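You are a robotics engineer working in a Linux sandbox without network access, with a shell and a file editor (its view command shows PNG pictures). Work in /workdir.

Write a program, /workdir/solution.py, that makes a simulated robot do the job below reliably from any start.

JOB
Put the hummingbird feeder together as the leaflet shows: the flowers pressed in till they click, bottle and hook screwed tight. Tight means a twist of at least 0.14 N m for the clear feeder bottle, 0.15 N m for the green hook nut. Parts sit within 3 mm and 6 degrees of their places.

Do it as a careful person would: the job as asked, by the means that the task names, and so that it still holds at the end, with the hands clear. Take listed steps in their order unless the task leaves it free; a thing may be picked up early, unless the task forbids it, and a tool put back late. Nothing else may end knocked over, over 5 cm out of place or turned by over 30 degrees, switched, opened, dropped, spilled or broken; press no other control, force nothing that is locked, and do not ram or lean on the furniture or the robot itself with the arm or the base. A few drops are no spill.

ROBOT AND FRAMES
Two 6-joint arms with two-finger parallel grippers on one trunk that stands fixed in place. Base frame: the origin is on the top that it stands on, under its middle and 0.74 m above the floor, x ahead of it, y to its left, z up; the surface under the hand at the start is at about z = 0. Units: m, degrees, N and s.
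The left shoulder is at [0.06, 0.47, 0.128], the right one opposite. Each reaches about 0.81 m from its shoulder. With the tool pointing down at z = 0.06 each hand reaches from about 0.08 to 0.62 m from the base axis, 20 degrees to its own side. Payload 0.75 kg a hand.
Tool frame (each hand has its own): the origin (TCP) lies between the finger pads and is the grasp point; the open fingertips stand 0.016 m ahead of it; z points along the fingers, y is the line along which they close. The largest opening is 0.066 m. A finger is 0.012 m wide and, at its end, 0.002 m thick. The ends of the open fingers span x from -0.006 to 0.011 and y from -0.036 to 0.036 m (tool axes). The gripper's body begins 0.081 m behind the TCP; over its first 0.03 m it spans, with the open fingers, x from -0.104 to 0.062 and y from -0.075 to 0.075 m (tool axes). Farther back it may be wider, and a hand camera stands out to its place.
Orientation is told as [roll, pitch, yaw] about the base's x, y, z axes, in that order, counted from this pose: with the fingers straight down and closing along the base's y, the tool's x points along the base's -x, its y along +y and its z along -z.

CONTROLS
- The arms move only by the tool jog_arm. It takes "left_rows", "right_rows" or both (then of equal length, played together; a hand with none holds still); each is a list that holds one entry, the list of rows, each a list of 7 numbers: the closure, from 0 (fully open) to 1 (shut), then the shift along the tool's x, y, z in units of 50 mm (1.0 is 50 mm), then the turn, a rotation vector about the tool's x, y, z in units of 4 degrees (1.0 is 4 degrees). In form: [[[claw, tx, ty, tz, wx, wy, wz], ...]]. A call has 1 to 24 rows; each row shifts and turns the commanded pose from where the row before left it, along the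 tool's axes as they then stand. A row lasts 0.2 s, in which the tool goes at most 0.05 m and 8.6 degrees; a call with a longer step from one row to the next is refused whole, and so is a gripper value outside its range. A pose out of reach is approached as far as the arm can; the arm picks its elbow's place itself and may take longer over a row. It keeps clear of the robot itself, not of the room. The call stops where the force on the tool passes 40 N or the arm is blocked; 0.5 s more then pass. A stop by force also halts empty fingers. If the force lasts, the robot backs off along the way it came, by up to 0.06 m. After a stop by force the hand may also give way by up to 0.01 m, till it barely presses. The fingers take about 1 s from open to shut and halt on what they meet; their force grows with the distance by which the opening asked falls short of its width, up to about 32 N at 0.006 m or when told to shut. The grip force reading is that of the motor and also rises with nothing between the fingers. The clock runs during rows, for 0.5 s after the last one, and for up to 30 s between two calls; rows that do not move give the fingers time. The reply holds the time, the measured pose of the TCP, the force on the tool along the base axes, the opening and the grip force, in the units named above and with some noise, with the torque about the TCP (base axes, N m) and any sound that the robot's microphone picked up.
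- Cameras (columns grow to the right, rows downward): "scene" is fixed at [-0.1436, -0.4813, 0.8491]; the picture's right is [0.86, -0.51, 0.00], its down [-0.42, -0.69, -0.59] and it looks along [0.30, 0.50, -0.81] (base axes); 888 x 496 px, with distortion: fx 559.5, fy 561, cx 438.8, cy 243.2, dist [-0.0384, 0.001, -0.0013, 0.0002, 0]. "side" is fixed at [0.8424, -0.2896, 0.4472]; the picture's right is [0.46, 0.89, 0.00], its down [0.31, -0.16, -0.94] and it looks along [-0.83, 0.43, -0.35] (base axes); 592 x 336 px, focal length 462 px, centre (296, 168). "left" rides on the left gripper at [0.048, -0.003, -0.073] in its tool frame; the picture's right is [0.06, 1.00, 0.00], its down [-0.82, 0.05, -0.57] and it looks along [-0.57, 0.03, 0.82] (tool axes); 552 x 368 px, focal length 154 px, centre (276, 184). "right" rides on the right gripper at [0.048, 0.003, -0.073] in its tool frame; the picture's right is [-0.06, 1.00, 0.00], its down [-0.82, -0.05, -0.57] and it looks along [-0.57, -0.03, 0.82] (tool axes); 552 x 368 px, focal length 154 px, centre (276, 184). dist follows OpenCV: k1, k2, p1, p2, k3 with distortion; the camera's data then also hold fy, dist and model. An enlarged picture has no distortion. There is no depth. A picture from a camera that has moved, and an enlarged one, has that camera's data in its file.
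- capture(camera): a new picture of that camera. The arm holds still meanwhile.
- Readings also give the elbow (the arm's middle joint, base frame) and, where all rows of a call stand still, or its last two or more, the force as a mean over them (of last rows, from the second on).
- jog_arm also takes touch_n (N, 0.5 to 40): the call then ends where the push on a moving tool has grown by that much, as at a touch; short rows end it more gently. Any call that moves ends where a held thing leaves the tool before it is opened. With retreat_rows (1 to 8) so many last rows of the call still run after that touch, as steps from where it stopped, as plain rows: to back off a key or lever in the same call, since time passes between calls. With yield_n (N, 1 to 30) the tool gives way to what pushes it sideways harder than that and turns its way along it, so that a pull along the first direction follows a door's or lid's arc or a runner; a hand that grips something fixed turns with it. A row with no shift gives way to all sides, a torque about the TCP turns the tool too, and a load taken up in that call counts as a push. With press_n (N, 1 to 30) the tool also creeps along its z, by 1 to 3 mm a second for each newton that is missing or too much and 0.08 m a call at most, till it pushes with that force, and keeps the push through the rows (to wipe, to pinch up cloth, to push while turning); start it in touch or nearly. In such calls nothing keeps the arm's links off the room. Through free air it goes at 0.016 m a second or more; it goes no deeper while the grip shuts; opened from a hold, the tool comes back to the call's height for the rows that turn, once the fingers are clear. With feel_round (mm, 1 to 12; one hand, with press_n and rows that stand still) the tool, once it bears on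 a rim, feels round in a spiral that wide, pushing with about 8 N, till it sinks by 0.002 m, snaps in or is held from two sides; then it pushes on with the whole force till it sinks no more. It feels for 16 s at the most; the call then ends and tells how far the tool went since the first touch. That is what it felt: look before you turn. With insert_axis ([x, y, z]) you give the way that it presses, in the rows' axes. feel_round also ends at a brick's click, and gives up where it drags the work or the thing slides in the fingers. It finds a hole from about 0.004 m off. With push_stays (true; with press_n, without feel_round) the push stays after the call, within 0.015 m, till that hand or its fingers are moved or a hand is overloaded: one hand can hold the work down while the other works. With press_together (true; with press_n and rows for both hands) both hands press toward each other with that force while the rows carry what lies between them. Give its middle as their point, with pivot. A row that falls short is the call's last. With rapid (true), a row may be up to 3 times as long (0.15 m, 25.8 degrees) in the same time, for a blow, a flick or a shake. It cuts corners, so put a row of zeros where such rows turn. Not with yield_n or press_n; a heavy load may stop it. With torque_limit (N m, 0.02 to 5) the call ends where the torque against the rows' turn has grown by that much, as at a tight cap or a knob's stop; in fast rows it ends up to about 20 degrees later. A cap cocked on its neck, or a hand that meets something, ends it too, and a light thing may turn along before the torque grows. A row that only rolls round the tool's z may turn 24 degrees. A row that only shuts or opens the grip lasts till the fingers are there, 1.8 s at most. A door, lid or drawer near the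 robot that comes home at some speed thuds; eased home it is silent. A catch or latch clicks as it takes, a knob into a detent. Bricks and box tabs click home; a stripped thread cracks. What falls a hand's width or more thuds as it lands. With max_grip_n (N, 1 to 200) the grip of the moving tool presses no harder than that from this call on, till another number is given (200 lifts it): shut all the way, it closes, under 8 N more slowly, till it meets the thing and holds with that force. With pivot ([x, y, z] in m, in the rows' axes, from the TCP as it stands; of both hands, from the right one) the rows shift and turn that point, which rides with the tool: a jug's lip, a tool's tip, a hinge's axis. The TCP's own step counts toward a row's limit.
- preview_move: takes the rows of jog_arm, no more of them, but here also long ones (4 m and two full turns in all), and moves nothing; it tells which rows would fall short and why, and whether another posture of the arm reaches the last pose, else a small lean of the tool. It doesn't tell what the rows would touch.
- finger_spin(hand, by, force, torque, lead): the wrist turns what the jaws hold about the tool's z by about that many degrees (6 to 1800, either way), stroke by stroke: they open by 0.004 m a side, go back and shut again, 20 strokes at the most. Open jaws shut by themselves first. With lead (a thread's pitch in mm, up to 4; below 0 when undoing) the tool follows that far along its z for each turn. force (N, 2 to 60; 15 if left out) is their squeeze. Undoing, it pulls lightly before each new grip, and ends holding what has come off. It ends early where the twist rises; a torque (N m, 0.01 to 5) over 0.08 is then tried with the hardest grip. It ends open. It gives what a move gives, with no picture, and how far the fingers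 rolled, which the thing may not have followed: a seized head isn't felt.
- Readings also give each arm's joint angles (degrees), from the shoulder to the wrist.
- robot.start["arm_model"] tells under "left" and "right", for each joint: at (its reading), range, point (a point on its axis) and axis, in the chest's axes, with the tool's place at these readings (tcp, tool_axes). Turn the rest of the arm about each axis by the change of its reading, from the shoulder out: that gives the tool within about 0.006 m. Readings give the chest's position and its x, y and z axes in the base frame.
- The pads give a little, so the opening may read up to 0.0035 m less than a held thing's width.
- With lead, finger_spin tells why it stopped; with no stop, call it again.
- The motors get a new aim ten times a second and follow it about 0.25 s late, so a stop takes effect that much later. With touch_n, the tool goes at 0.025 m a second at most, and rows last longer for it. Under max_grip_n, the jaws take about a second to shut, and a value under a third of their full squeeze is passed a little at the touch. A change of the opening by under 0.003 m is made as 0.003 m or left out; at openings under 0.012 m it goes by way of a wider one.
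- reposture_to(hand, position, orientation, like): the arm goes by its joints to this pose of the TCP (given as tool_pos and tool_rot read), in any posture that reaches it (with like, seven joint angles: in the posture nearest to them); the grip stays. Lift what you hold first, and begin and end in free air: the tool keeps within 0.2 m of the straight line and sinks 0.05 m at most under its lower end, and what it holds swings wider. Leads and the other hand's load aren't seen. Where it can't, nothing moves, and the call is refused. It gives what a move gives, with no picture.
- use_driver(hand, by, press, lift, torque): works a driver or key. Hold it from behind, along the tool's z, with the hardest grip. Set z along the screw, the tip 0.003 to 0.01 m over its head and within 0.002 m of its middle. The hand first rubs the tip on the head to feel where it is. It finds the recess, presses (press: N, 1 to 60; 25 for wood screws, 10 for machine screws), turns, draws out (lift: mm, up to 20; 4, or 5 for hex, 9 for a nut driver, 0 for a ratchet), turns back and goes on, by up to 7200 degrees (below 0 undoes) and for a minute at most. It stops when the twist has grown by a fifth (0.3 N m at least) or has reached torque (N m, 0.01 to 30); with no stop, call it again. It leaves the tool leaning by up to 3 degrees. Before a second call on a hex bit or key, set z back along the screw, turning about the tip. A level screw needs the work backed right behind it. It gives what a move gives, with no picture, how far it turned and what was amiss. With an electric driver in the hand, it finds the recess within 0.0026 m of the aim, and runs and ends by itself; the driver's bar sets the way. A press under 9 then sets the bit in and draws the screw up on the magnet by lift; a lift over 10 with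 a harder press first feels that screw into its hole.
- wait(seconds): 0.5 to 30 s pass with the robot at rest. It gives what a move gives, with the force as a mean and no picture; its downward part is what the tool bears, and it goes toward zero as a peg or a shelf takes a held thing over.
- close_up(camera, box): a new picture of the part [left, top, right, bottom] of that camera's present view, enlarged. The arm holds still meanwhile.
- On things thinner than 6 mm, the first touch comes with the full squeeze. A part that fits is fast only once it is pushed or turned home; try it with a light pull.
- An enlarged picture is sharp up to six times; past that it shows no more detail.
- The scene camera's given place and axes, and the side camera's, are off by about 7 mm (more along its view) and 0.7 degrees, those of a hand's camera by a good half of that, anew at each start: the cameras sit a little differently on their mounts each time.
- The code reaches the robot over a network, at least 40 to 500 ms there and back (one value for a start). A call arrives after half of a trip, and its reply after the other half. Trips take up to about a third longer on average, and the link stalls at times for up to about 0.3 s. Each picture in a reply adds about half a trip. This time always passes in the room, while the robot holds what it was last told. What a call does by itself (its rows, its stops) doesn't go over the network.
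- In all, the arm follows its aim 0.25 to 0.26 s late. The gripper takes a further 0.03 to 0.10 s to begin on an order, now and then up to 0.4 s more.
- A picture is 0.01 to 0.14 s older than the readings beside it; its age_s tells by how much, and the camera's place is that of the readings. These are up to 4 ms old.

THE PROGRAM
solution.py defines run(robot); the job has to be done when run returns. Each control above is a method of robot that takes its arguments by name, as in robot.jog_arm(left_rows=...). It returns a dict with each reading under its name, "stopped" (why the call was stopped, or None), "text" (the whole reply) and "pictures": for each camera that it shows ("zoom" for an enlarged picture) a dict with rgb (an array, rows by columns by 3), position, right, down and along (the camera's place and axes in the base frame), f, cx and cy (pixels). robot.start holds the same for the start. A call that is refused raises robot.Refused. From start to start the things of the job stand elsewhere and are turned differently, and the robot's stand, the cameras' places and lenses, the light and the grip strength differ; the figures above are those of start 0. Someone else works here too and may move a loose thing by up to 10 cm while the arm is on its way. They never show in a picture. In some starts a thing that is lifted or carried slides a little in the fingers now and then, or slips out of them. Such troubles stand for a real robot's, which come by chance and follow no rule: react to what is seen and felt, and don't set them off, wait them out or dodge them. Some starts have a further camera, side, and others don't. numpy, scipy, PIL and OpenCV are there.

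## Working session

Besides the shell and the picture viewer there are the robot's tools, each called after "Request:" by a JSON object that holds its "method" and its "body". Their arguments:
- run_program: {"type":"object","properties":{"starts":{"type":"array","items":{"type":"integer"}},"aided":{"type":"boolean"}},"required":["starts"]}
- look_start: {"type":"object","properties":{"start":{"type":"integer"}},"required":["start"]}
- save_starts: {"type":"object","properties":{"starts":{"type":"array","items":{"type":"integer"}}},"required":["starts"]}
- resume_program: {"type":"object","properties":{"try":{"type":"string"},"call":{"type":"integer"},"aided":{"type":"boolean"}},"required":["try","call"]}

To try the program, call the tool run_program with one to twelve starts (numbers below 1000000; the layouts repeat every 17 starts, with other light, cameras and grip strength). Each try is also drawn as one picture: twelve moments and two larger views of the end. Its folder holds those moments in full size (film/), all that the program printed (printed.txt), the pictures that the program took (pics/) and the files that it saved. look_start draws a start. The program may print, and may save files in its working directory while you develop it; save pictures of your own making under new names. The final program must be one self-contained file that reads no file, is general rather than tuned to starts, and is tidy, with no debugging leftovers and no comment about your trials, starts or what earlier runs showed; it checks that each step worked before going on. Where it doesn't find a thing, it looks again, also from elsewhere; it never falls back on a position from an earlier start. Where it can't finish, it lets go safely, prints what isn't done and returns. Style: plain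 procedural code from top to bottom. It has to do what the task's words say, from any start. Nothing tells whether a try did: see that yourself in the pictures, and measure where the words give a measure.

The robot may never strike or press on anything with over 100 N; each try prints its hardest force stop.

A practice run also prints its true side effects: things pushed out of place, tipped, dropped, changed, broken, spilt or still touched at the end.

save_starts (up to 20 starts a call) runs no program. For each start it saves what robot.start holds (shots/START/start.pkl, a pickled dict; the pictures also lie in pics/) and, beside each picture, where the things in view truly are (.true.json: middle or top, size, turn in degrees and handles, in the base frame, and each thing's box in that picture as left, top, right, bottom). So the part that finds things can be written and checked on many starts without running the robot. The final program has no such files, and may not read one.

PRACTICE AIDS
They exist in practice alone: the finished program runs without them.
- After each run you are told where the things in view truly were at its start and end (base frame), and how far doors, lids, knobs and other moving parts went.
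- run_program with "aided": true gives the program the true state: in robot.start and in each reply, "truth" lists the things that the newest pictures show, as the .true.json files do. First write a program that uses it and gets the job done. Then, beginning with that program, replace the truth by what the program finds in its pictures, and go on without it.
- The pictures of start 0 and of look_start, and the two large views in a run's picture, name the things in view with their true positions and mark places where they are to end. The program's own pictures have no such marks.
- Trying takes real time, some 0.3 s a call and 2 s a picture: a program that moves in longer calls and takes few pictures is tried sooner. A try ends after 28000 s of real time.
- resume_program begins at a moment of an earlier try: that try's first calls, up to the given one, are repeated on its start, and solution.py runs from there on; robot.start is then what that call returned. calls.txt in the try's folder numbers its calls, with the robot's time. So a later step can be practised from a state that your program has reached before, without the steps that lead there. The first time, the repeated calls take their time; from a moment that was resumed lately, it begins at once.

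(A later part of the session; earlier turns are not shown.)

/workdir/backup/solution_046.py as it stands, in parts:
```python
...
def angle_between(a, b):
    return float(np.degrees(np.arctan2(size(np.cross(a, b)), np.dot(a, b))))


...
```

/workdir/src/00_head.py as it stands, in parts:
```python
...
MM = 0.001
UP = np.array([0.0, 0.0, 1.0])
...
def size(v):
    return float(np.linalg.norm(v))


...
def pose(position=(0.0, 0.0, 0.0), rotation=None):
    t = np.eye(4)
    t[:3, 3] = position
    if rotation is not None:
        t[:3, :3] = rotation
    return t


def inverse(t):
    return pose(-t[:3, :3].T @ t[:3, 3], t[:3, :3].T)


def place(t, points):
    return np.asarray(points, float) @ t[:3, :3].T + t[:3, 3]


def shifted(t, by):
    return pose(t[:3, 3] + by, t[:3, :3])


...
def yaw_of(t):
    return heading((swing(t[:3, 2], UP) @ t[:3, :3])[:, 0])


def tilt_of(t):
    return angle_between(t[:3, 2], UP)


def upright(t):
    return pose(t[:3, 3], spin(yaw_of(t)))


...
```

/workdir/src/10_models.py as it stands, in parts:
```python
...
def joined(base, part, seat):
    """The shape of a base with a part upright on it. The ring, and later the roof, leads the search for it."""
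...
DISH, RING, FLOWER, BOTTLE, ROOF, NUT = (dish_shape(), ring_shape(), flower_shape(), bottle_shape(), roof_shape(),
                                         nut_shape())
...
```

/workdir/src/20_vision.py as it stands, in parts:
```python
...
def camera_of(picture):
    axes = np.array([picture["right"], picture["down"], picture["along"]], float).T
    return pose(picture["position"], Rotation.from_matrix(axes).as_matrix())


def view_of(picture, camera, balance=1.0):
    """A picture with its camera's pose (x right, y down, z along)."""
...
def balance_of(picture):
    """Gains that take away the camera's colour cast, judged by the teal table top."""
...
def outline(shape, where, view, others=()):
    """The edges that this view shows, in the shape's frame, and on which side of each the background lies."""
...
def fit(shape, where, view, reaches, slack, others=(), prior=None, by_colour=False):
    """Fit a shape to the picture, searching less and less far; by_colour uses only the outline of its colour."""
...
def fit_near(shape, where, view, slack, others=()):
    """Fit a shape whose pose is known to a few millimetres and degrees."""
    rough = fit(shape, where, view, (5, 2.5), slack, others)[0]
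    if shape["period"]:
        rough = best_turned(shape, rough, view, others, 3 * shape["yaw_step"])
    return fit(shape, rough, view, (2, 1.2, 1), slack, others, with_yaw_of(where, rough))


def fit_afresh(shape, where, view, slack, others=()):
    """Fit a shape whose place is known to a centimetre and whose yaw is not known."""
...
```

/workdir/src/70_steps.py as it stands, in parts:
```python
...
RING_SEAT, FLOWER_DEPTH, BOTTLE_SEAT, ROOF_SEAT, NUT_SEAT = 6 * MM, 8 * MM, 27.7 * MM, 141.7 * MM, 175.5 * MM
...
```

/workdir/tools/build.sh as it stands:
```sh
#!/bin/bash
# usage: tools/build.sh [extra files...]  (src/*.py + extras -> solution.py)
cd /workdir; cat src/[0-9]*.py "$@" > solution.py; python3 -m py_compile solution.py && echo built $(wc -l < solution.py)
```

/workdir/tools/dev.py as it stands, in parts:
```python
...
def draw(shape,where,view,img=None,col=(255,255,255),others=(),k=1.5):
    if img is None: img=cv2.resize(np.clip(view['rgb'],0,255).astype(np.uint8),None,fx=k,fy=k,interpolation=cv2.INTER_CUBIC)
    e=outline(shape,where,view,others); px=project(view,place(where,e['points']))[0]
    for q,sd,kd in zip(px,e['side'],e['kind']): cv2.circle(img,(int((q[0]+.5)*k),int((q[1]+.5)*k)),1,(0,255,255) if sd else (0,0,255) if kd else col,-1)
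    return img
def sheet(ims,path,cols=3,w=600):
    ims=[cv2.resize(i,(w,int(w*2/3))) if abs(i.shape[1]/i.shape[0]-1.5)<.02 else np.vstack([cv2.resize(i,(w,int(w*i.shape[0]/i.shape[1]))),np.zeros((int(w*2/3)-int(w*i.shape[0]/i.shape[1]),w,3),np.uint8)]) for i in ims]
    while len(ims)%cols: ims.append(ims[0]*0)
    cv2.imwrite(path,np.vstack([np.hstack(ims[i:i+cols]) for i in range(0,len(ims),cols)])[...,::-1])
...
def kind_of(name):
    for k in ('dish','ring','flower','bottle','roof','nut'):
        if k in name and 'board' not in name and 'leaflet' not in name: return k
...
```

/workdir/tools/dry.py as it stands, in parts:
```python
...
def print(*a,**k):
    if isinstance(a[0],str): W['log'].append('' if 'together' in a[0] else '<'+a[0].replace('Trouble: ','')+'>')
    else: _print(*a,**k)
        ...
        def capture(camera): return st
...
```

```bash
cd /workdir && cat src/10_models.py | sed -n 1,116p; cat tools/show.py
```

```text
# ---------------------------------------------------------------- the parts' shapes, in millimetres
#
# An edge is a point, its tangent, the signed radius of the tube that it outlines, and its kind.
# A solid is an upright tube: x, y, foot, top, outer and inner radius.
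# A mark is a circle on which a colour is expected (weight over 0) or not expected: colour, radius, height, weight.

STEP, RED_LINE = 0, 1


def rim(radius, z, count, x=0.0, y=0.0, tube=0.0, arc=(0.0, 360.0), kind=STEP):
    angles = np.radians(np.linspace(*arc, count, endpoint=False) + 1.0)
    return [[x + radius * np.cos(a), y + radius * np.sin(a), z, -np.sin(a), np.cos(a), 0.0, side, kind]
            for a in angles for side in {tube, -tube}]


def rod(a, b, radius, count):
    a, b = np.array(a, float), np.array(b, float)
    return [[*(a + (b - a) * (k + 0.5) / count), *unit(b - a), side, STEP]
            for k in range(count) for side in {radius, -radius}]


def shape_of(name, edges, solids, marks, **facts):
    return {"name": name, "edges": np.array(edges, float) * [MM, MM, MM, 1, 1, 1, MM, 1],
            "solids": np.array(solids, float) * MM, "marks": marks, "colour": marks[0][0], **facts}


def dish_shape():
    edges = (rim(58, 0, 100) + rim(58, 6, 100) + rim(54, 23, 100) + rim(51, 26, 100) + rim(18, 40, 50)
             + rim(14.65, 40, 50) + rim(18, 26, 40)
             + rod((0, 0, 6), (0, 0, 23), 54, 6) + rod((0, 0, 26), (0, 0, 40), 18, 5))
    solids = [(0, 0, 0, 6, 58, -1), (0, 0, 0, 23, 54, -1), (0, 0, 0, 26, 51, -1), (0, 0, 0, 40, 18, 14.65)]
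    for x, y, _ in SOCKETS / MM:
        edges += rim(7.5, 35, 24, x, y) + rim(4.7, 35, 20, x, y) + rim(7.5, 26, 20, x, y)
        edges += rod((x, y, 26), (x, y, 35), 7.5, 3)
        solids.append((x, y, 0, 35, 7.5, 4.7))
    marks = [("red", 26, 26, 0.4), ("red", 47, 22, 0.6), ("red", 74, 12, -0.7), ("pale", 74, 12, -0.5)]
    return shape_of("dish", edges, solids, marks, period=90, yaw_step=3, rest=0.0, level=(0.3, 0.7 * MM))


def ring_shape():
    edges = (rim(58.6, 14, 100) + rim(55.7, 14, 100) + rim(58.6, 0, 100) + rim(55.7, 0, 100)
             + rim(79, 3.1, 100, tube=3.0))
    for k in range(4):
        edges += rod(bearing(90 * k) * 61 + UP * 3, bearing(90 * k) * 74 + UP * 3, 2.6, 9)
    solids = [(0, 0, 0, 14, 58.6, 55.7), (0, 0, 1.0, 5.2, 81.3, 76.7)]
    marks = [("green", 57, 10, 0.6), ("green", 79, 4, 0.6), ("green", 38, 0, -0.6), ("green", 95, 0, -0.6)]
    return shape_of("ring", edges, solids, marks, period=90, yaw_step=1.8, rest=0.0, level=(0.4, 1.0 * MM))


def flower_shape():
    edges = (rim(4.0, 18.4, 24) + rim(1.85, 18.4, 12) + rim(4.5, 17.2, 24) + rim(3, 0, 16)
             + rod((0, 0, 1), (0, 0, 8), 4, 7))
    solids = [(0, 0, 8, 18.4, 4.0, 1.85), (0, 0, 8, 17.2, 8.5, -1), (0, 0, 0, 8, 3, -1), (0, 0, 1, 8, 4, -1)]
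    for angle in range(0, 360, 72):
        x, y, _ = bearing(angle) * 8.25
        arc = (angle - 90, angle + 90)
        edges += rim(5.77, 16.5, 18, x, y, arc=arc) + rim(5.77, 8.5, 18, x, y, arc=arc)
        edges += rod((x, y, 8), (x, y, 15), 5.77, 4)
        solids.append((x, y, 8.5, 16.5, 5.77, -1))
    marks = [("yellow", 9, 14, 1.0), ("yellow", 23, 11, -0.8), ("pale", 23, 11, -0.4)]
    return shape_of("flower", edges, solids, marks, period=72, yaw_step=6, rest=0.010, level=(None, 2.0 * MM))


def bottle_shape():
    edges = (rim(26, 124.2, 80) + rim(22, 130.2, 60) + rim(26, 33.6, 50) + rim(3.0, 160, 20)
             + rod((0, 0, 35), (0, 0, 122), 26, 25) + rod((0, 0, 142), (0, 0, 158), 3.92, 10)
             + rim(14, 0, 30) + rod((0, 0, 0), (0, 0, 14), 14, 6))
    for z in (54.9, 84.0, 113.4):
        edges += rim(26.15, z, 90, kind=RED_LINE)
    solids = [(0, 0, 33.6, 124.2, 26, -1), (0, 0, 22, 130.2, 22, -1), (0, 0, 0, 30, 14, -1), (0, 0, 0, 160, 3.92, -1)]
    marks = [("pale", 15, 60, 0.3), ("pale", 15, 95, 0.3), ("pale", 15, 128, 0.4), ("pale", 46, 100, -0.8)]
    return shape_of("bottle", edges, solids, marks, period=0, rest=0.006, level=(0.8, 2.0 * MM))


def roof_shape():
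    edges = (rim(61, 0, 150) + rim(26, 20, 40) + rim(11, 33.7, 40) + rim(11, 20, 40) + rim(4.3, 33.7, 24)
             + rod((0, 0, 20), (0, 0, 33.7), 11, 5))
    solids = [(0, 0, 0, 33.7, 11, 4.3)] + [(0, 0, -0.5, 2.5 * k + 0.01, 61 - 4.375 * k, 4.3) for k in range(9)]
    marks = [("red", 26, 20, 0.4), ("red", 52, 5, 0.6), ("red", 73, 2, -0.7), ("pale", 73, 2, -0.5)]
    return shape_of("roof", edges, solids, marks, period=0, rest=0.0, level=(0.5, 1.2 * MM))


def nut_shape():
    edges = rim(12.5, 0, 50) + rim(12.5, 15, 50) + rim(8, 19, 30) + rod((0, 0, 0), (0, 0, 15), 12.5, 8)
    solids = [(0, 0, 0, 15, 12.5, -1), (0, 0, 0, 19, 8, -1)]
    for a in np.radians(np.linspace(-10, 200, 24)):
        edges += [[10.8 * np.cos(a), 0, 38 + 10.8 * np.sin(a), -np.sin(a), 0, np.cos(a), side, STEP]
                  for side in (2.3, -2.3)]
    for a in np.radians(np.linspace(-15, 250, 30)):
        solids.append((10.8 * np.cos(a), 0, 36.5 + 10.8 * np.sin(a), 39.5 + 10.8 * np.sin(a), 1.7, -1))
    marks = [("green", 4, 14, 0.4), ("green", 9, 9, 0.6), ("green", 30, 6, -1.0), ("pale", 30, 6, -0.6)]
    return shape_of("nut", edges, solids, marks, period=180, yaw_step=7.5, rest=0.0, level=(None, 2.0 * MM))


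def joined(base, part, seat):
    """The shape of a base with a part upright on it. The ring, and later the roof, leads the search for it."""
    edges, solids, facts = part["edges"].copy(), part["solids"].copy(), {}
    if part is RING or part is ROOF:
        facts = {"guide": (part, seat), "marks": [(c, r, z + seat[2, 3] / MM, w) for c, r, z, w in part["marks"]]}
    if part is RING:
        edges, solids = edges[:0], solids + np.array([0, 0, -5, 1, 1.7, -1.1]) * MM
    if part is FLOWER:
        facts = {"period": 360}
    if part is ROOF:
        base = {**base, "edges": base["edges"][base["edges"][:, 2] > seat[2, 3]], "period": 0, "level": ROOF["level"]}
    edges[:, :3], edges[:, 3:6] = place(seat, edges[:, :3]), edges[:, 3:6] @ seat[:3, :3].T
    solids[:, :3], solids[:, 3] = place(seat, solids[:, :3]), solids[:, 3] + seat[2, 3]
    return {**base, **facts, "edges": np.vstack([base["edges"], edges]), "solids": np.vstack([base["solids"], solids])}


SOCKETS = np.array([bearing(45 + 90 * k) * 39 + UP * 35 for k in range(4)]) * MM
DISH, RING, FLOWER, BOTTLE, ROOF, NUT = (dish_shape(), ring_shape(), flower_shape(), bottle_shape(), roof_shape(),
                                         nut_shape())
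LYING_BOTTLE = {**BOTTLE, "marks": [("pale", 16, 22, 0.7), ("pale", 42, 22, 0.8), ("pale", 100, 22, -1.0)]}
SHAPES = {shape["name"]: shape for shape in (DISH, RING, FLOWER, BOTTLE, ROOF, NUT)}
# usage: show.py rundir cols view numbers...   -> pics/a.png with fit overlays
exec(open('/workdir/tools/dev.py').read())
V=pickle.load(open('/workdir/runs/'+sys.argv[1].replace('runs/','')+'/views.pkl','rb')); ims=[]
for n in sys.argv[3:]:
    e=V[int(n.rstrip('r'))-1]; v=view_of(e['pic'],e['camera'],e['balance']); v['hidden']=np.unpackbits(e['hidden']).reshape(v['hidden'].shape).astype(np.float32)
    img=cv2.resize(e['pic']['rgb'],None,fx=1.5,fy=1.5,interpolation=cv2.INTER_CUBIC); best={}
    for f in e['fits']:
        if f[0] not in best or f[3]>best[f[0]][3]: best[f[0]]=f
    if not n.endswith('r'):
        for f in best.values(): draw((len(f)>6 and f[6]) or SHAPES[f[0]],f[2],v,img,others=[(SHAPES[a],b) for a,b in f[4]])
    cv2.putText(img,f"v{n} c{e['call']} "+' '.join(f'{f[0]} {f[3]:.2f}' for f in best.values()),(5,22),0,.7,(255,255,0),2); ims.append(img)
c=int(sys.argv[2]); sheet(ims,'/workdir/pics/a.png',c,min(700,1500//c))
```

```bash
cd /workdir && cat > /tmp/refit.py <<'E'
exec(open('/workdir/tools/dev.py').read())
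from PIL import Image
P='/workdir/runs/046_start222/pics/'
def load(n):
    j=json.load(open(P+n+'.json')); j['rgb']=np.array(Image.open(P+n+'.png').convert('RGB')); return j
bal=balance_of(load('008_right'))
def V(n):
    p=load(n); return view_of(p,camera_of(p),bal)
feeder=joined(DISH,RING,pose(UP*RING_SEAT))
# feeder seen from above before the bottle was taken
v=V('257_zoom')
w,s=fit_afresh(feeder,pose((0.168,-0.068,0)),v,(0.02,0.02,0.01,3,3,20)); print('dish before',w[:3,3]*1e3,s,yaw_of(w))
ims=[draw(feeder,w,v)]
w0=upright(w)
for n in ('284_zoom','288_zoom','292_zoom'):
    v=V(n); fits=[]
    cam=v['camera'][:3,3]
    for dx in (-.01,0,.01):
      for dy in (-.01,0,.01):
        for dz in (-0.01,0,.01):
          b=pose((0.166+dx,-0.064+dy,cam[2]-0.125+dz))
          b=fit(BOTTLE,b,v,(12,6,3),(0.02,0.02,0.02,10,10,15))[0]
          fits.append(fit(BOTTLE,b,v,(3,1.5,1),(0.02,0.02,0.02,10,10,15)))
    b,sb=max(fits,key=lambda e:e[1]); fits=[]
    for dx in (-.012,-.006,0,.006,.012):
      for dy in (-.012,-.006,0,.006,.012):
          fits.append(fit_near(feeder,shifted(w0,np.array([dx,dy,0])),v,(0.01,0.01,0.005,1.5,1.5,20),[(BOTTLE,b)]))
    fits.sort(key=lambda e:-e[1]); d,sd=fits[0]
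    print(n,'bottle',b[:3,3]*1e3,round(sb,2),'tilt',round(tilt_of(b),1),'| dish',d[:3,3]*1e3,round(sd,2),'tilt',round(tilt_of(d),1),'edges',len(outline(feeder,d,v,[(BOTTLE,b)])['points']),'| off',(place(inverse(d),b[:3,3])-UP*BOTTLE_SEAT)*1e3)
    seen=[]
    for d2,s2 in fits:
        if all(size(d2[:3,3]-q)>2*MM for q in seen): seen.append(d2[:3,3]); print('    alt',d2[:3,3]*1e3,round(s2,2),round(tilt_of(d2),1))
    ims.append(draw(BOTTLE,b,v,draw(feeder,d,v,others=[(BOTTLE,b)])))
sheet(ims,'/workdir/pics/a.png',2,828)
E
python3 /tmp/refit.py
```

```text
dish before [166.73 -66.31  -2.94] 0.40217391304347827 -27.12131515291106
284_zoom bottle [167.5  -69.27  58.08] 0.63 tilt 1.7 | dish [167.68 -67.56  -2.48] 0.55 tilt 1.2 edges 138 | off [ 1.48 -0.54 32.87]
    alt [167.68 -67.56  -2.48] 0.55 1.2
    alt [165.37 -66.18  -0.87] 0.51 0.2
    alt [168.8  -74.25  -2.46] 0.46 0.2
    alt [158.29 -82.51  -2.94] 0.4 0.1
    alt [170.68 -76.24  -4.43] 0.39 0.5
    alt [160.23 -72.98  -0.05] 0.39 0.5
    alt [157.91 -74.94  -2.81] 0.38 0.4
    alt [156.28 -73.91  -2.05] 0.38 0.6
    alt [168.27 -63.11  -4.05] 0.37 0.2
    alt [162.19 -66.93  -3.19] 0.37 0.2
    alt [178.58 -78.88   0.81] 0.37 0.4
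    alt [177.9  -62.17  -3.66] 0.36 0.1
    alt [161.68 -55.68  -2.85] 0.35 0.2
    alt [173.28 -63.03   1.1 ] 0.34 0.7
    alt [178.48 -70.17  -1.26] 0.34 0.7
    alt [171.08 -50.14  -1.61] 0.33 0.1
    alt [165.43 -57.7   -3.33] 0.32 0.1
    alt [156.84 -64.83  -2.46] 0.31 0.2
    alt [174.37 -67.37  -1.62] 0.31 0.4
    alt [157.71 -56.48  -1.76] 0.31 0.2
    alt [176.94 -55.43  -1.1 ] 0.3 0.3
    alt [162.98 -57.2   -4.42] 0.28 0.4
288_zoom bottle [167.05 -66.33  39.97] 0.55 tilt 1.0 | dish [165.78 -67.05  -2.3 ] 0.65 tilt 0.4 edges 130 | off [ 0.51  1.62 14.56]
    alt [165.78 -67.05  -2.3 ] 0.65 0.4
    alt [166.78 -72.1   -1.26] 0.44 0.1
    alt [154.75 -72.06  -1.44] 0.43 0.3
    alt [160.74 -72.61  -1.44] 0.42 0.5
    alt [169.97 -78.19  -1.72] 0.42 0.4
    alt [162.53 -67.44  -3.32] 0.39 0.2
    alt [157.24 -66.44  -4.7 ] 0.37 0.2
    alt [175.93 -74.04  -5.36] 0.37 0.5
    alt [167.62 -62.11  -3.37] 0.37 0.1
    alt [179.49 -75.43  -1.07] 0.36 0.5
    alt [160.51 -56.04  -2.49] 0.36 0.5
    alt [172.73 -68.16  -2.65] 0.35 0.3
    alt [163.1  -60.33  -2.75] 0.35 0.4
    alt [180.26 -67.22  -3.05] 0.35 0.2
    alt [160.46 -81.85  -3.59] 0.34 0.3
    alt [153.43 -80.94  -3.75] 0.34 0.3
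    alt [179.39 -73.17  -2.4 ] 0.33 0.3
    alt [155.94 -63.92  -1.86] 0.31 0.3
    alt [181.   -61.08  -2.44] 0.3 0.0
    alt [179.72 -56.67  -3.97] 0.3 0.5
    alt [174.94 -56.16  -0.97] 0.29 0.0
    alt [166.05 -54.14  -3.51] 0.27 0.2
    alt [172.24 -59.5    0.55] 0.27 0.4
292_zoom bottle [168.66 -67.96  34.79] 0.55 tilt 2.3 | dish [165.9  -67.07  -2.24] 0.5 tilt 0.4 edges 206 | off [2.68 0.47 9.34]
    alt [165.9  -67.07  -2.24] 0.5 0.4
    alt [162.13 -66.67  -2.4 ] 0.41 0.2
    alt [170.62 -69.08  -4.3 ] 0.4 0.1
    alt [174.19 -72.05  -6.28] 0.39 0.3
    alt [167.49 -70.71  -0.24] 0.39 0.2
    alt [181.15 -69.33  -3.73] 0.38 0.1
    alt [153.58 -70.34  -0.75] 0.37 0.3
    alt [171.82 -79.29  -2.03] 0.36 0.1
    alt [162.62 -59.56  -3.69] 0.36 0.4
    alt [153.08 -79.36  -2.66] 0.36 0.4
    alt [160.59 -79.7   -1.26] 0.36 1.0
    alt [167.82 -79.44  -1.39] 0.35 0.4
    alt [155.57 -62.02  -0.75] 0.35 0.2
    alt [159.71 -70.89  -0.83] 0.35 0.4
    alt [166.25 -60.62  -2.65] 0.34 0.4
    alt [163.32 -60.57  -1.93] 0.33 0.1
    alt [178.7  -73.65  -1.65] 0.33 0.3
    alt [167.13 -55.57  -4.48] 0.32 0.2
    alt [179.39 -55.81  -0.82] 0.32 0.8
    alt [154.69 -67.3   -3.02] 0.32 0.2
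    alt [180.77 -77.31  -3.66] 0.31 0.6
    alt [158.05 -56.76  -2.14] 0.31 0.3
    alt [175.74 -61.21  -2.91] 0.3 0.3
    alt [180.35 -59.37  -3.12] 0.27 0.3
    alt [175.21 -56.91  -0.65] 0.27 0.0
```

View /workdir/pics/a.png

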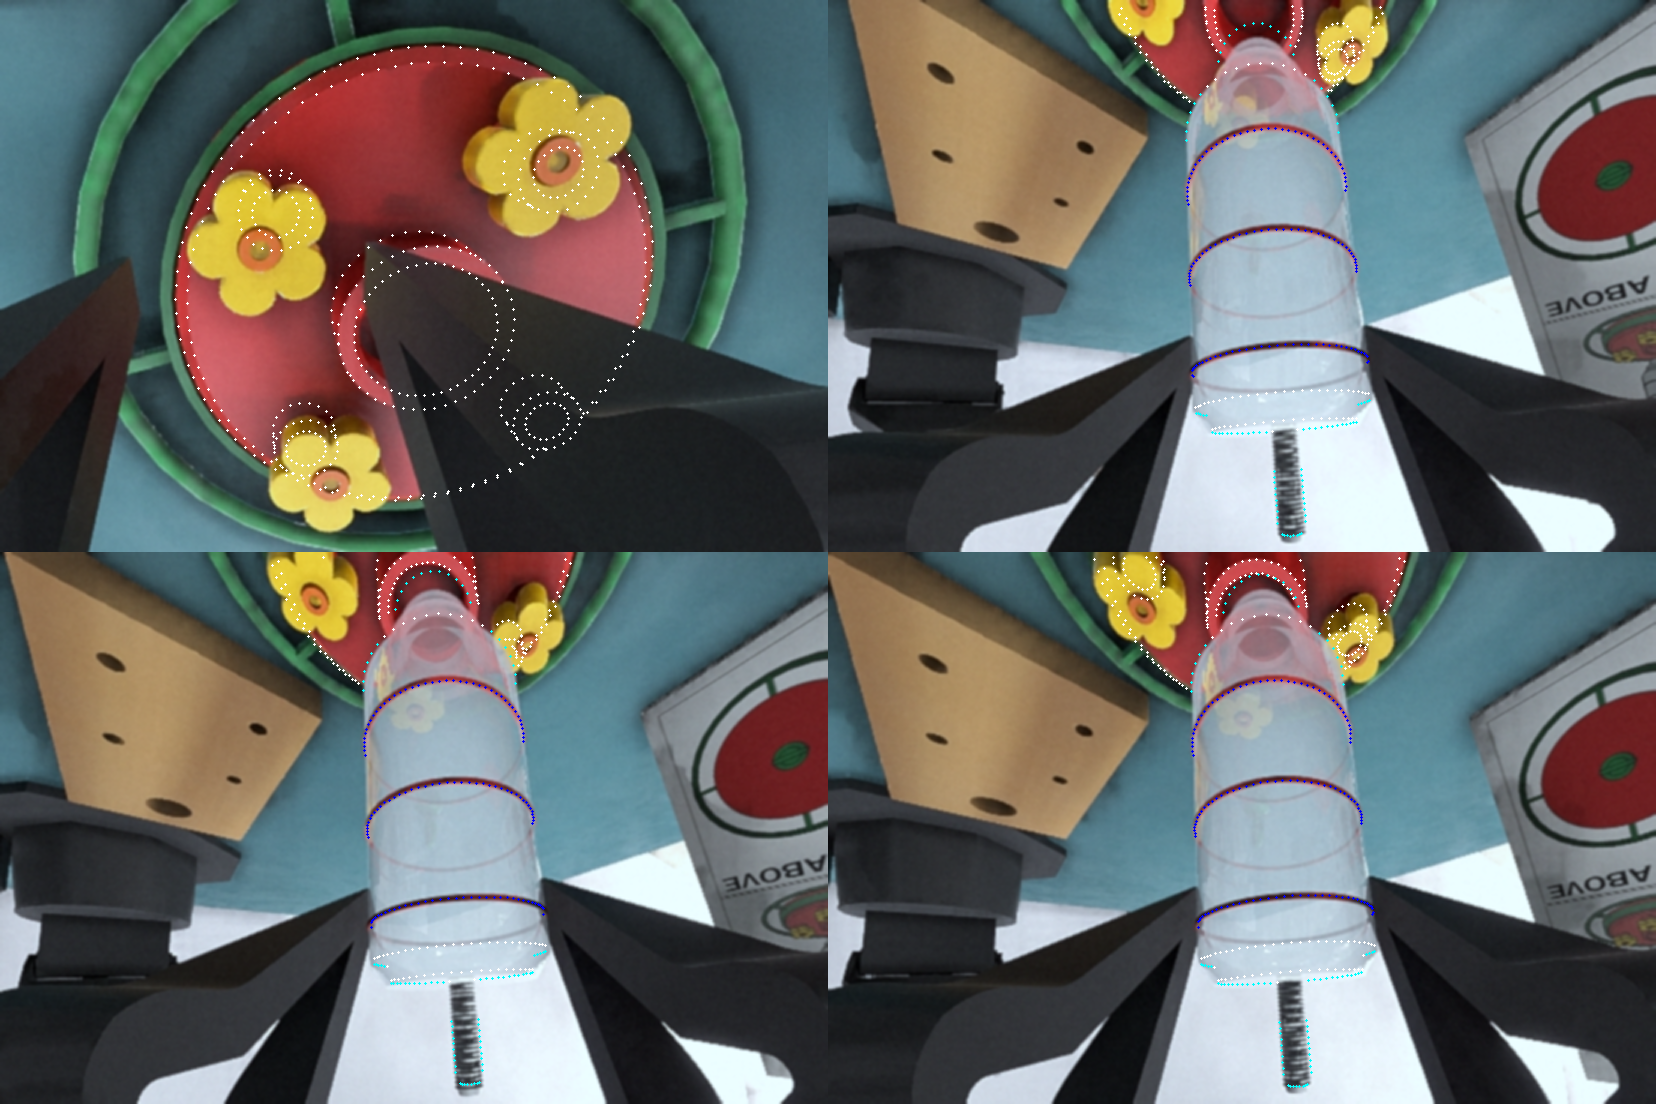

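```bash
cd /workdir && cat > solution.py <<'E'
def show(tag, r):
    for t in r.get("truth") or []:
        if "bottle" in t["name"] or "dish" in t["name"]:
            print(tag, t["name"], t["centre"], "yaw", t.get("yaw"), "tilt", t.get("tilt"))


def run(robot):
    s = robot.start
    print({k: s.get(k) for k in ("clock", "right_tool_pos", "right_tool_rot", "right_ft_force", "right_width")})
    show("held", robot.capture(camera="right"))
    if "side" in s.get("pictures", {}) or True:
        try:
            show("side", robot.capture(camera="side"))
        except robot.Refused as e:
            print(e)
    r = robot.jog_arm(right_rows=[[[0.0, 0, 0, 0, 0, 0, 0]]])
    print(r["right_tool_pos"], r["right_tool_rot"], r["right_width"])
    show("open", robot.capture(camera="right"))
    robot.wait(seconds=2)
    show("later", robot.capture(camera="right"))
    robot.capture(camera="side")
E
```

```text
(no output)
```

Request:
{"method": "resume_program", "body": {"try": "046_start222", "call": 258, "aided": true}}

```text
start 222: the program ran to its end; ended at 335 s after 7 calls; force stops 0; side effects: none; picture: runs/048_start222/film.png
truly, at the start (base frame, m): red feeder dish middle [0.168, -0.068, 0.02], turned -108.0 degrees; green perch ring middle [0.031, 0.204, 0.006], turned -67.0 degrees; red feeder roof middle [0.226, 0.152, 0.017], turned -92.0 degrees; yellow feeder flower middle [0.075, -0.194, 0.019], turned -93.0 degrees; yellow feeder flower middle [0.072, -0.254, 0.019], turned -93.0 degrees; yellow feeder flower middle [0.135, -0.197, 0.019], turned -93.0 degrees; yellow feeder flower middle [0.132, -0.257, 0.019], turned -93.0 degrees; clear feeder bottle middle [0.098, -0.324, 0.086], turned -93.0 degrees; green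 hook nut middle [0.271, -0.211, 0.026], turned -69.0 degrees; leaflet middle [0.413, 0.161, 0.133], turned -86.0 degrees; drying board middle [0.102, -0.259, 0.009], turned -93.0 degrees
truly, at the end (base frame, m): red feeder dish middle [0.168, -0.075, 0.02], turned -108.0 degrees; green perch ring middle [0.168, -0.075, 0.012], turned -19.0 degrees; red feeder roof middle [0.226, 0.156, 0.017], turned -92.0 degrees; yellow feeder flower middle [0.133, -0.094, 0.036], turned -106.0 degrees; yellow feeder flower middle [0.185, -0.111, 0.036], turned -104.0 degrees; yellow feeder flower middle [0.15, -0.041, 0.036], turned -136.0 degrees; yellow feeder flower middle [0.203, -0.059, 0.036], turned -88.0 degrees; clear feeder bottle middle [0.251, 0.065, 0.026], turned -111.0 degrees; green hook nut middle [0.271, -0.211, 0.026], turned -69.0 degrees; drying board middle [0.102, -0.259, 0.009], turned -93.0 degrees; leaflet middle [0.413, 0.161, 0.133], turned -86.0 degrees
{'clock': 330.1, 'right_tool_pos': [0.1553, -0.0562, 0.1527], 'right_tool_rot': [2.9, -47.0, -47.9], 'right_ft_force': [0.6, 3.2, 0.2], 'right_width': 0.066}
held red feeder dish [0.168, -0.075, 0.02] yaw -108.0 tilt 0
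held clear feeder bottle [0.191, 0.035, 0.032] yaw -25.0 tilt 97
side red feeder dish [0.168, -0.075, 0.02] yaw -108.0 tilt 0
side clear feeder bottle [0.247, 0.067, 0.03] yaw -129.0 tilt 85
[0.1553, -0.0562, 0.1527] [2.9, -47.0, -47.9] 0.066
open red feeder dish [0.168, -0.075, 0.02] yaw -108.0 tilt 0
open clear feeder bottle [0.251, 0.065, 0.026] yaw -111.0 tilt 90
later red feeder dish [0.168, -0.075, 0.02] yaw -108.0 tilt 0
later clear feeder bottle [0.251, 0.065, 0.026] yaw -111.0 tilt 90
```

```bash
cd /workdir && tools/build.sh && cmp solution.py backup/solution_046.py && echo restored; ls runs | tail -3; ls runs/048*/pics
```

```text
built 2048
restored
047_start216
047_start222
048_start222
296_right.json
296_right.png
297_side.json
297_side.png
299_right.json
299_right.png
302_right.json
302_right.png
303_side.json
303_side.png
```

```bash
cd /workdir && cat > solution.py <<'E'
def show(tag, r):
    for t in r.get("truth") or []:
        if "bottle" in t["name"] or "dish" in t["name"]:
            print(tag, t)


def run(robot):
    s = robot.start
    print({k: s.get(k) for k in ("clock", "right_tool_pos", "right_tool_rot", "right_ft_force", "right_mean force", "right_width")})
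    show("held", robot.capture(camera="right"))
    robot.capture(camera="side")
    robot.close_up(camera="side", box=[230, 90, 378, 174])
    robot.close_up(camera="scene", box=[400, 260, 578, 360])
E
```

```text
(no output)
```

Request:
{"method": "resume_program", "body": {"try": "046_start222", "call": 255, "aided": true}}

```text
start 222: the program ran to its end; ended at 328 s after 4 calls; force stops 0; side effects: feeder bottle is still touched; picture: runs/049_start222/film.png
truly, at the start (base frame, m): red feeder dish middle [0.168, -0.068, 0.02], turned -108.0 degrees; green perch ring middle [0.031, 0.204, 0.006], turned -67.0 degrees; red feeder roof middle [0.226, 0.152, 0.017], turned -92.0 degrees; yellow feeder flower middle [0.075, -0.194, 0.019], turned -93.0 degrees; yellow feeder flower middle [0.072, -0.254, 0.019], turned -93.0 degrees; yellow feeder flower middle [0.135, -0.197, 0.019], turned -93.0 degrees; yellow feeder flower middle [0.132, -0.257, 0.019], turned -93.0 degrees; clear feeder bottle middle [0.098, -0.324, 0.086], turned -93.0 degrees; green hook nut middle [0.271, -0.211, 0.026], turned -69.0 degrees; leaflet middle [0.413, 0.161, 0.133], turned -86.0 degrees; drying board middle [0.102, -0.259, 0.009], turned -93.0 degrees
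truly, at the end (base frame, m): red feeder dish middle [0.168, -0.074, 0.02], turned -108.0 degrees; green perch ring middle [0.168, -0.073, 0.012], turned -18.0 degrees; red feeder roof middle [0.226, 0.152, 0.017], turned -92.0 degrees; yellow feeder flower middle [0.133, -0.093, 0.036], turned -105.0 degrees; yellow feeder flower middle [0.185, -0.11, 0.036], turned -104.0 degrees; yellow feeder flower middle [0.149, -0.04, 0.036], turned -135.0 degrees; yellow feeder flower middle [0.202, -0.057, 0.036], turned -87.0 degrees; clear feeder bottle middle [0.168, -0.071, 0.12], turned -111.0 degrees; green hook nut middle [0.271, -0.211, 0.026], turned -69.0 degrees; drying board middle [0.102, -0.259, 0.009], turned -93.0 degrees; leaflet middle [0.413, 0.161, 0.133], turned -86.0 degrees
{'clock': 326.8, 'right_tool_pos': [0.1552, -0.0564, 0.1529], 'right_tool_rot': [2.8, -47.1, -47.9], 'right_ft_force': [-0.1, -0.5, 4.8], 'right_mean force': [-0.91, -1.33, 4.88], 'right_width': 0.0505}
held {'name': 'red feeder dish', 'centre': [0.168, -0.074, 0.02], 'size': [0.116, 0.116, 0.04], 'yaw': -108.0, 'tilt': 0, 'foot_top_z': [0.0, 0.04]}
held {'name': 'clear feeder bottle', 'centre': [0.168, -0.071, 0.12], 'size': [0.052, 0.052, 0.16], 'yaw': -111.0, 'tilt': 4, 'foot_top_z': [0.037, 0.202]}
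```

Request:
{"method": "resume_program", "body": {"try": "046_start222", "call": 251, "aided": true}}

```text
start 222: the program ran to its end; ended at 322 s after 4 calls; force stops 0; side effects: feeder bottle is still touched; picture: runs/050_start222/film.png
truly, at the start (base frame, m): red feeder dish middle [0.168, -0.068, 0.02], turned -108.0 degrees; green perch ring middle [0.031, 0.204, 0.006], turned -67.0 degrees; red feeder roof middle [0.226, 0.152, 0.017], turned -92.0 degrees; yellow feeder flower middle [0.075, -0.194, 0.019], turned -93.0 degrees; yellow feeder flower middle [0.072, -0.254, 0.019], turned -93.0 degrees; yellow feeder flower middle [0.135, -0.197, 0.019], turned -93.0 degrees; yellow feeder flower middle [0.132, -0.257, 0.019], turned -93.0 degrees; clear feeder bottle middle [0.098, -0.324, 0.086], turned -93.0 degrees; green hook nut middle [0.271, -0.211, 0.026], turned -69.0 degrees; leaflet middle [0.413, 0.161, 0.133], turned -86.0 degrees; drying board middle [0.102, -0.259, 0.009], turned -93.0 degrees
truly, at the end (base frame, m): red feeder dish middle [0.167, -0.074, 0.02], turned -108.0 degrees; green perch ring middle [0.168, -0.073, 0.012], turned -18.0 degrees; red feeder roof middle [0.226, 0.152, 0.017], turned -92.0 degrees; yellow feeder flower middle [0.132, -0.093, 0.036], turned -105.0 degrees; yellow feeder flower middle [0.185, -0.11, 0.036], turned -104.0 degrees; yellow feeder flower middle [0.149, -0.04, 0.036], turned -135.0 degrees; yellow feeder flower middle [0.202, -0.057, 0.036], turned -87.0 degrees; clear feeder bottle middle [0.167, -0.071, 0.126], turned -111.0 degrees; green hook nut middle [0.271, -0.211, 0.026], turned -69.0 degrees; drying board middle [0.102, -0.259,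 0.009], turned -93.0 degrees; leaflet middle [0.413, 0.161, 0.133], turned -86.0 degrees
{'clock': 320.9, 'right_tool_pos': [0.1544, -0.0574, 0.1592], 'right_tool_rot': [3.7, -46.3, -48.9], 'right_ft_force': [0.5, 5.3, -0.9], 'right_mean force': [-0.41, 4.85, -0.34], 'right_width': 0.0505}
held {'name': 'red feeder dish', 'centre': [0.167, -0.074, 0.02], 'size': [0.116, 0.116, 0.04], 'yaw': -108.0, 'tilt': 0, 'foot_top_z': [0.0, 0.04]}
held {'name': 'clear feeder bottle', 'centre': [0.167, -0.071, 0.126], 'size': [0.052, 0.052, 0.16], 'yaw': -111.0, 'tilt': 3, 'foot_top_z': [0.044, 0.207]}
```

```bash
cd /workdir && tools/build.sh && cmp solution.py backup/solution_046.py && echo restored; ls runs | tail -3; ls runs/049*/pics runs/050*/pics
```

```text
built 2048
restored
048_start222
049_start222
050_start222
runs/049_start222/pics:
293_right.json
293_right.png
294_side.json
294_side.png
295_zoom.json
295_zoom.png
296_zoom.json
296_zoom.png

runs/050_start222/pics:
289_right.json
289_right.png
290_side.json
290_side.png
291_zoom.json
291_zoom.png
292_zoom.json
292_zoom.png
```

```bash
cd /workdir && cmp solution.py backup/solution_046.py && echo "solution = validated build"
cat > tools/leanerr.py <<'E'
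exec(open('/workdir/tools/dev.py').read())
rows=[]
for d in sorted(glob.glob('/workdir/runs/0[34]*_start*')):
    if not os.path.exists(d+'/views.pkl'): continue
    try: V=pickle.load(open(d+'/views.pkl','rb'))
    except Exception as e: continue
    out=[]
    for e in V:
        if e['by']!='check_both' or not e['truth']: continue
        best={}
        for f in e['fits']:
            if f[0] not in best or f[3]>best[f[0]][3]: best[f[0]]=f
        if 'bottle' not in best or 'dish' not in best: continue
        T={kind_of(t['name']):t for t in e['truth']}
        if 'bottle' not in T or 'dish' not in T: continue
        b,di=best['bottle'][2],best['dish'][2]
        mid=place(inverse(di),place(b,UP*0.08))[2]
        true=T['bottle']['centre'][2]
        if true<0.112 or true>0.13: continue
        tool=e['camera']@inverse(e['mount'])
        out.append((angle_between(tool[:3,2],-UP),(mid-true)*1e3,best['dish'][3],best['bottle'][3]))
    if out:
        o=np.array(out); o=o[np.abs(o[:,0]-o[0,0])<5]; rows.append((o[0,0],d.split('/')[-1],len(o),o[:,1].mean(),np.abs(o[:,1]).max(),o[:,2].mean(),o[:,3].mean()))
for r in sorted(rows): print('lean %.0f %s n%d err %.1f max %.1f dish %.2f bottle %.2f'%r)
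E
python3 tools/leanerr.py
```

```text
solution = validated build
lean 15 047_start216 n2 err -0.5 max 1.2 dish 0.88 bottle 0.77
lean 15 045_start153 n2 err -0.8 max 1.2 dish 0.86 bottle 0.76
lean 16 045_start210 n3 err -1.1 max 1.2 dish 0.79 bottle 0.68
lean 16 045_start152 n2 err -0.7 max 1.1 dish 0.91 bottle 0.78
lean 16 045_start148 n2 err -0.4 max 0.5 dish 0.89 bottle 0.72
lean 29 045_start151 n3 err -0.3 max 1.2 dish 0.92 bottle 0.79
lean 29 047_start222 n3 err -0.3 max 0.8 dish 0.89 bottle 0.77
lean 30 045_start150 n4 err -0.1 max 0.6 dish 0.91 bottle 0.86
lean 30 045_start156 n3 err -0.5 max 0.9 dish 0.85 bottle 0.77
lean 30 045_start206 n4 err -0.4 max 0.8 dish 0.88 bottle 0.77
lean 30 045_start149 n3 err -1.2 max 1.6 dish 0.86 bottle 0.77
lean 31 045_start157 n3 err -0.7 max 0.8 dish 0.93 bottle 0.77
lean 31 045_start154 n2 err -1.0 max 1.5 dish 0.90 bottle 0.73
lean 31 045_start155 n2 err -0.7 max 0.8 dish 0.86 bottle 0.79
```

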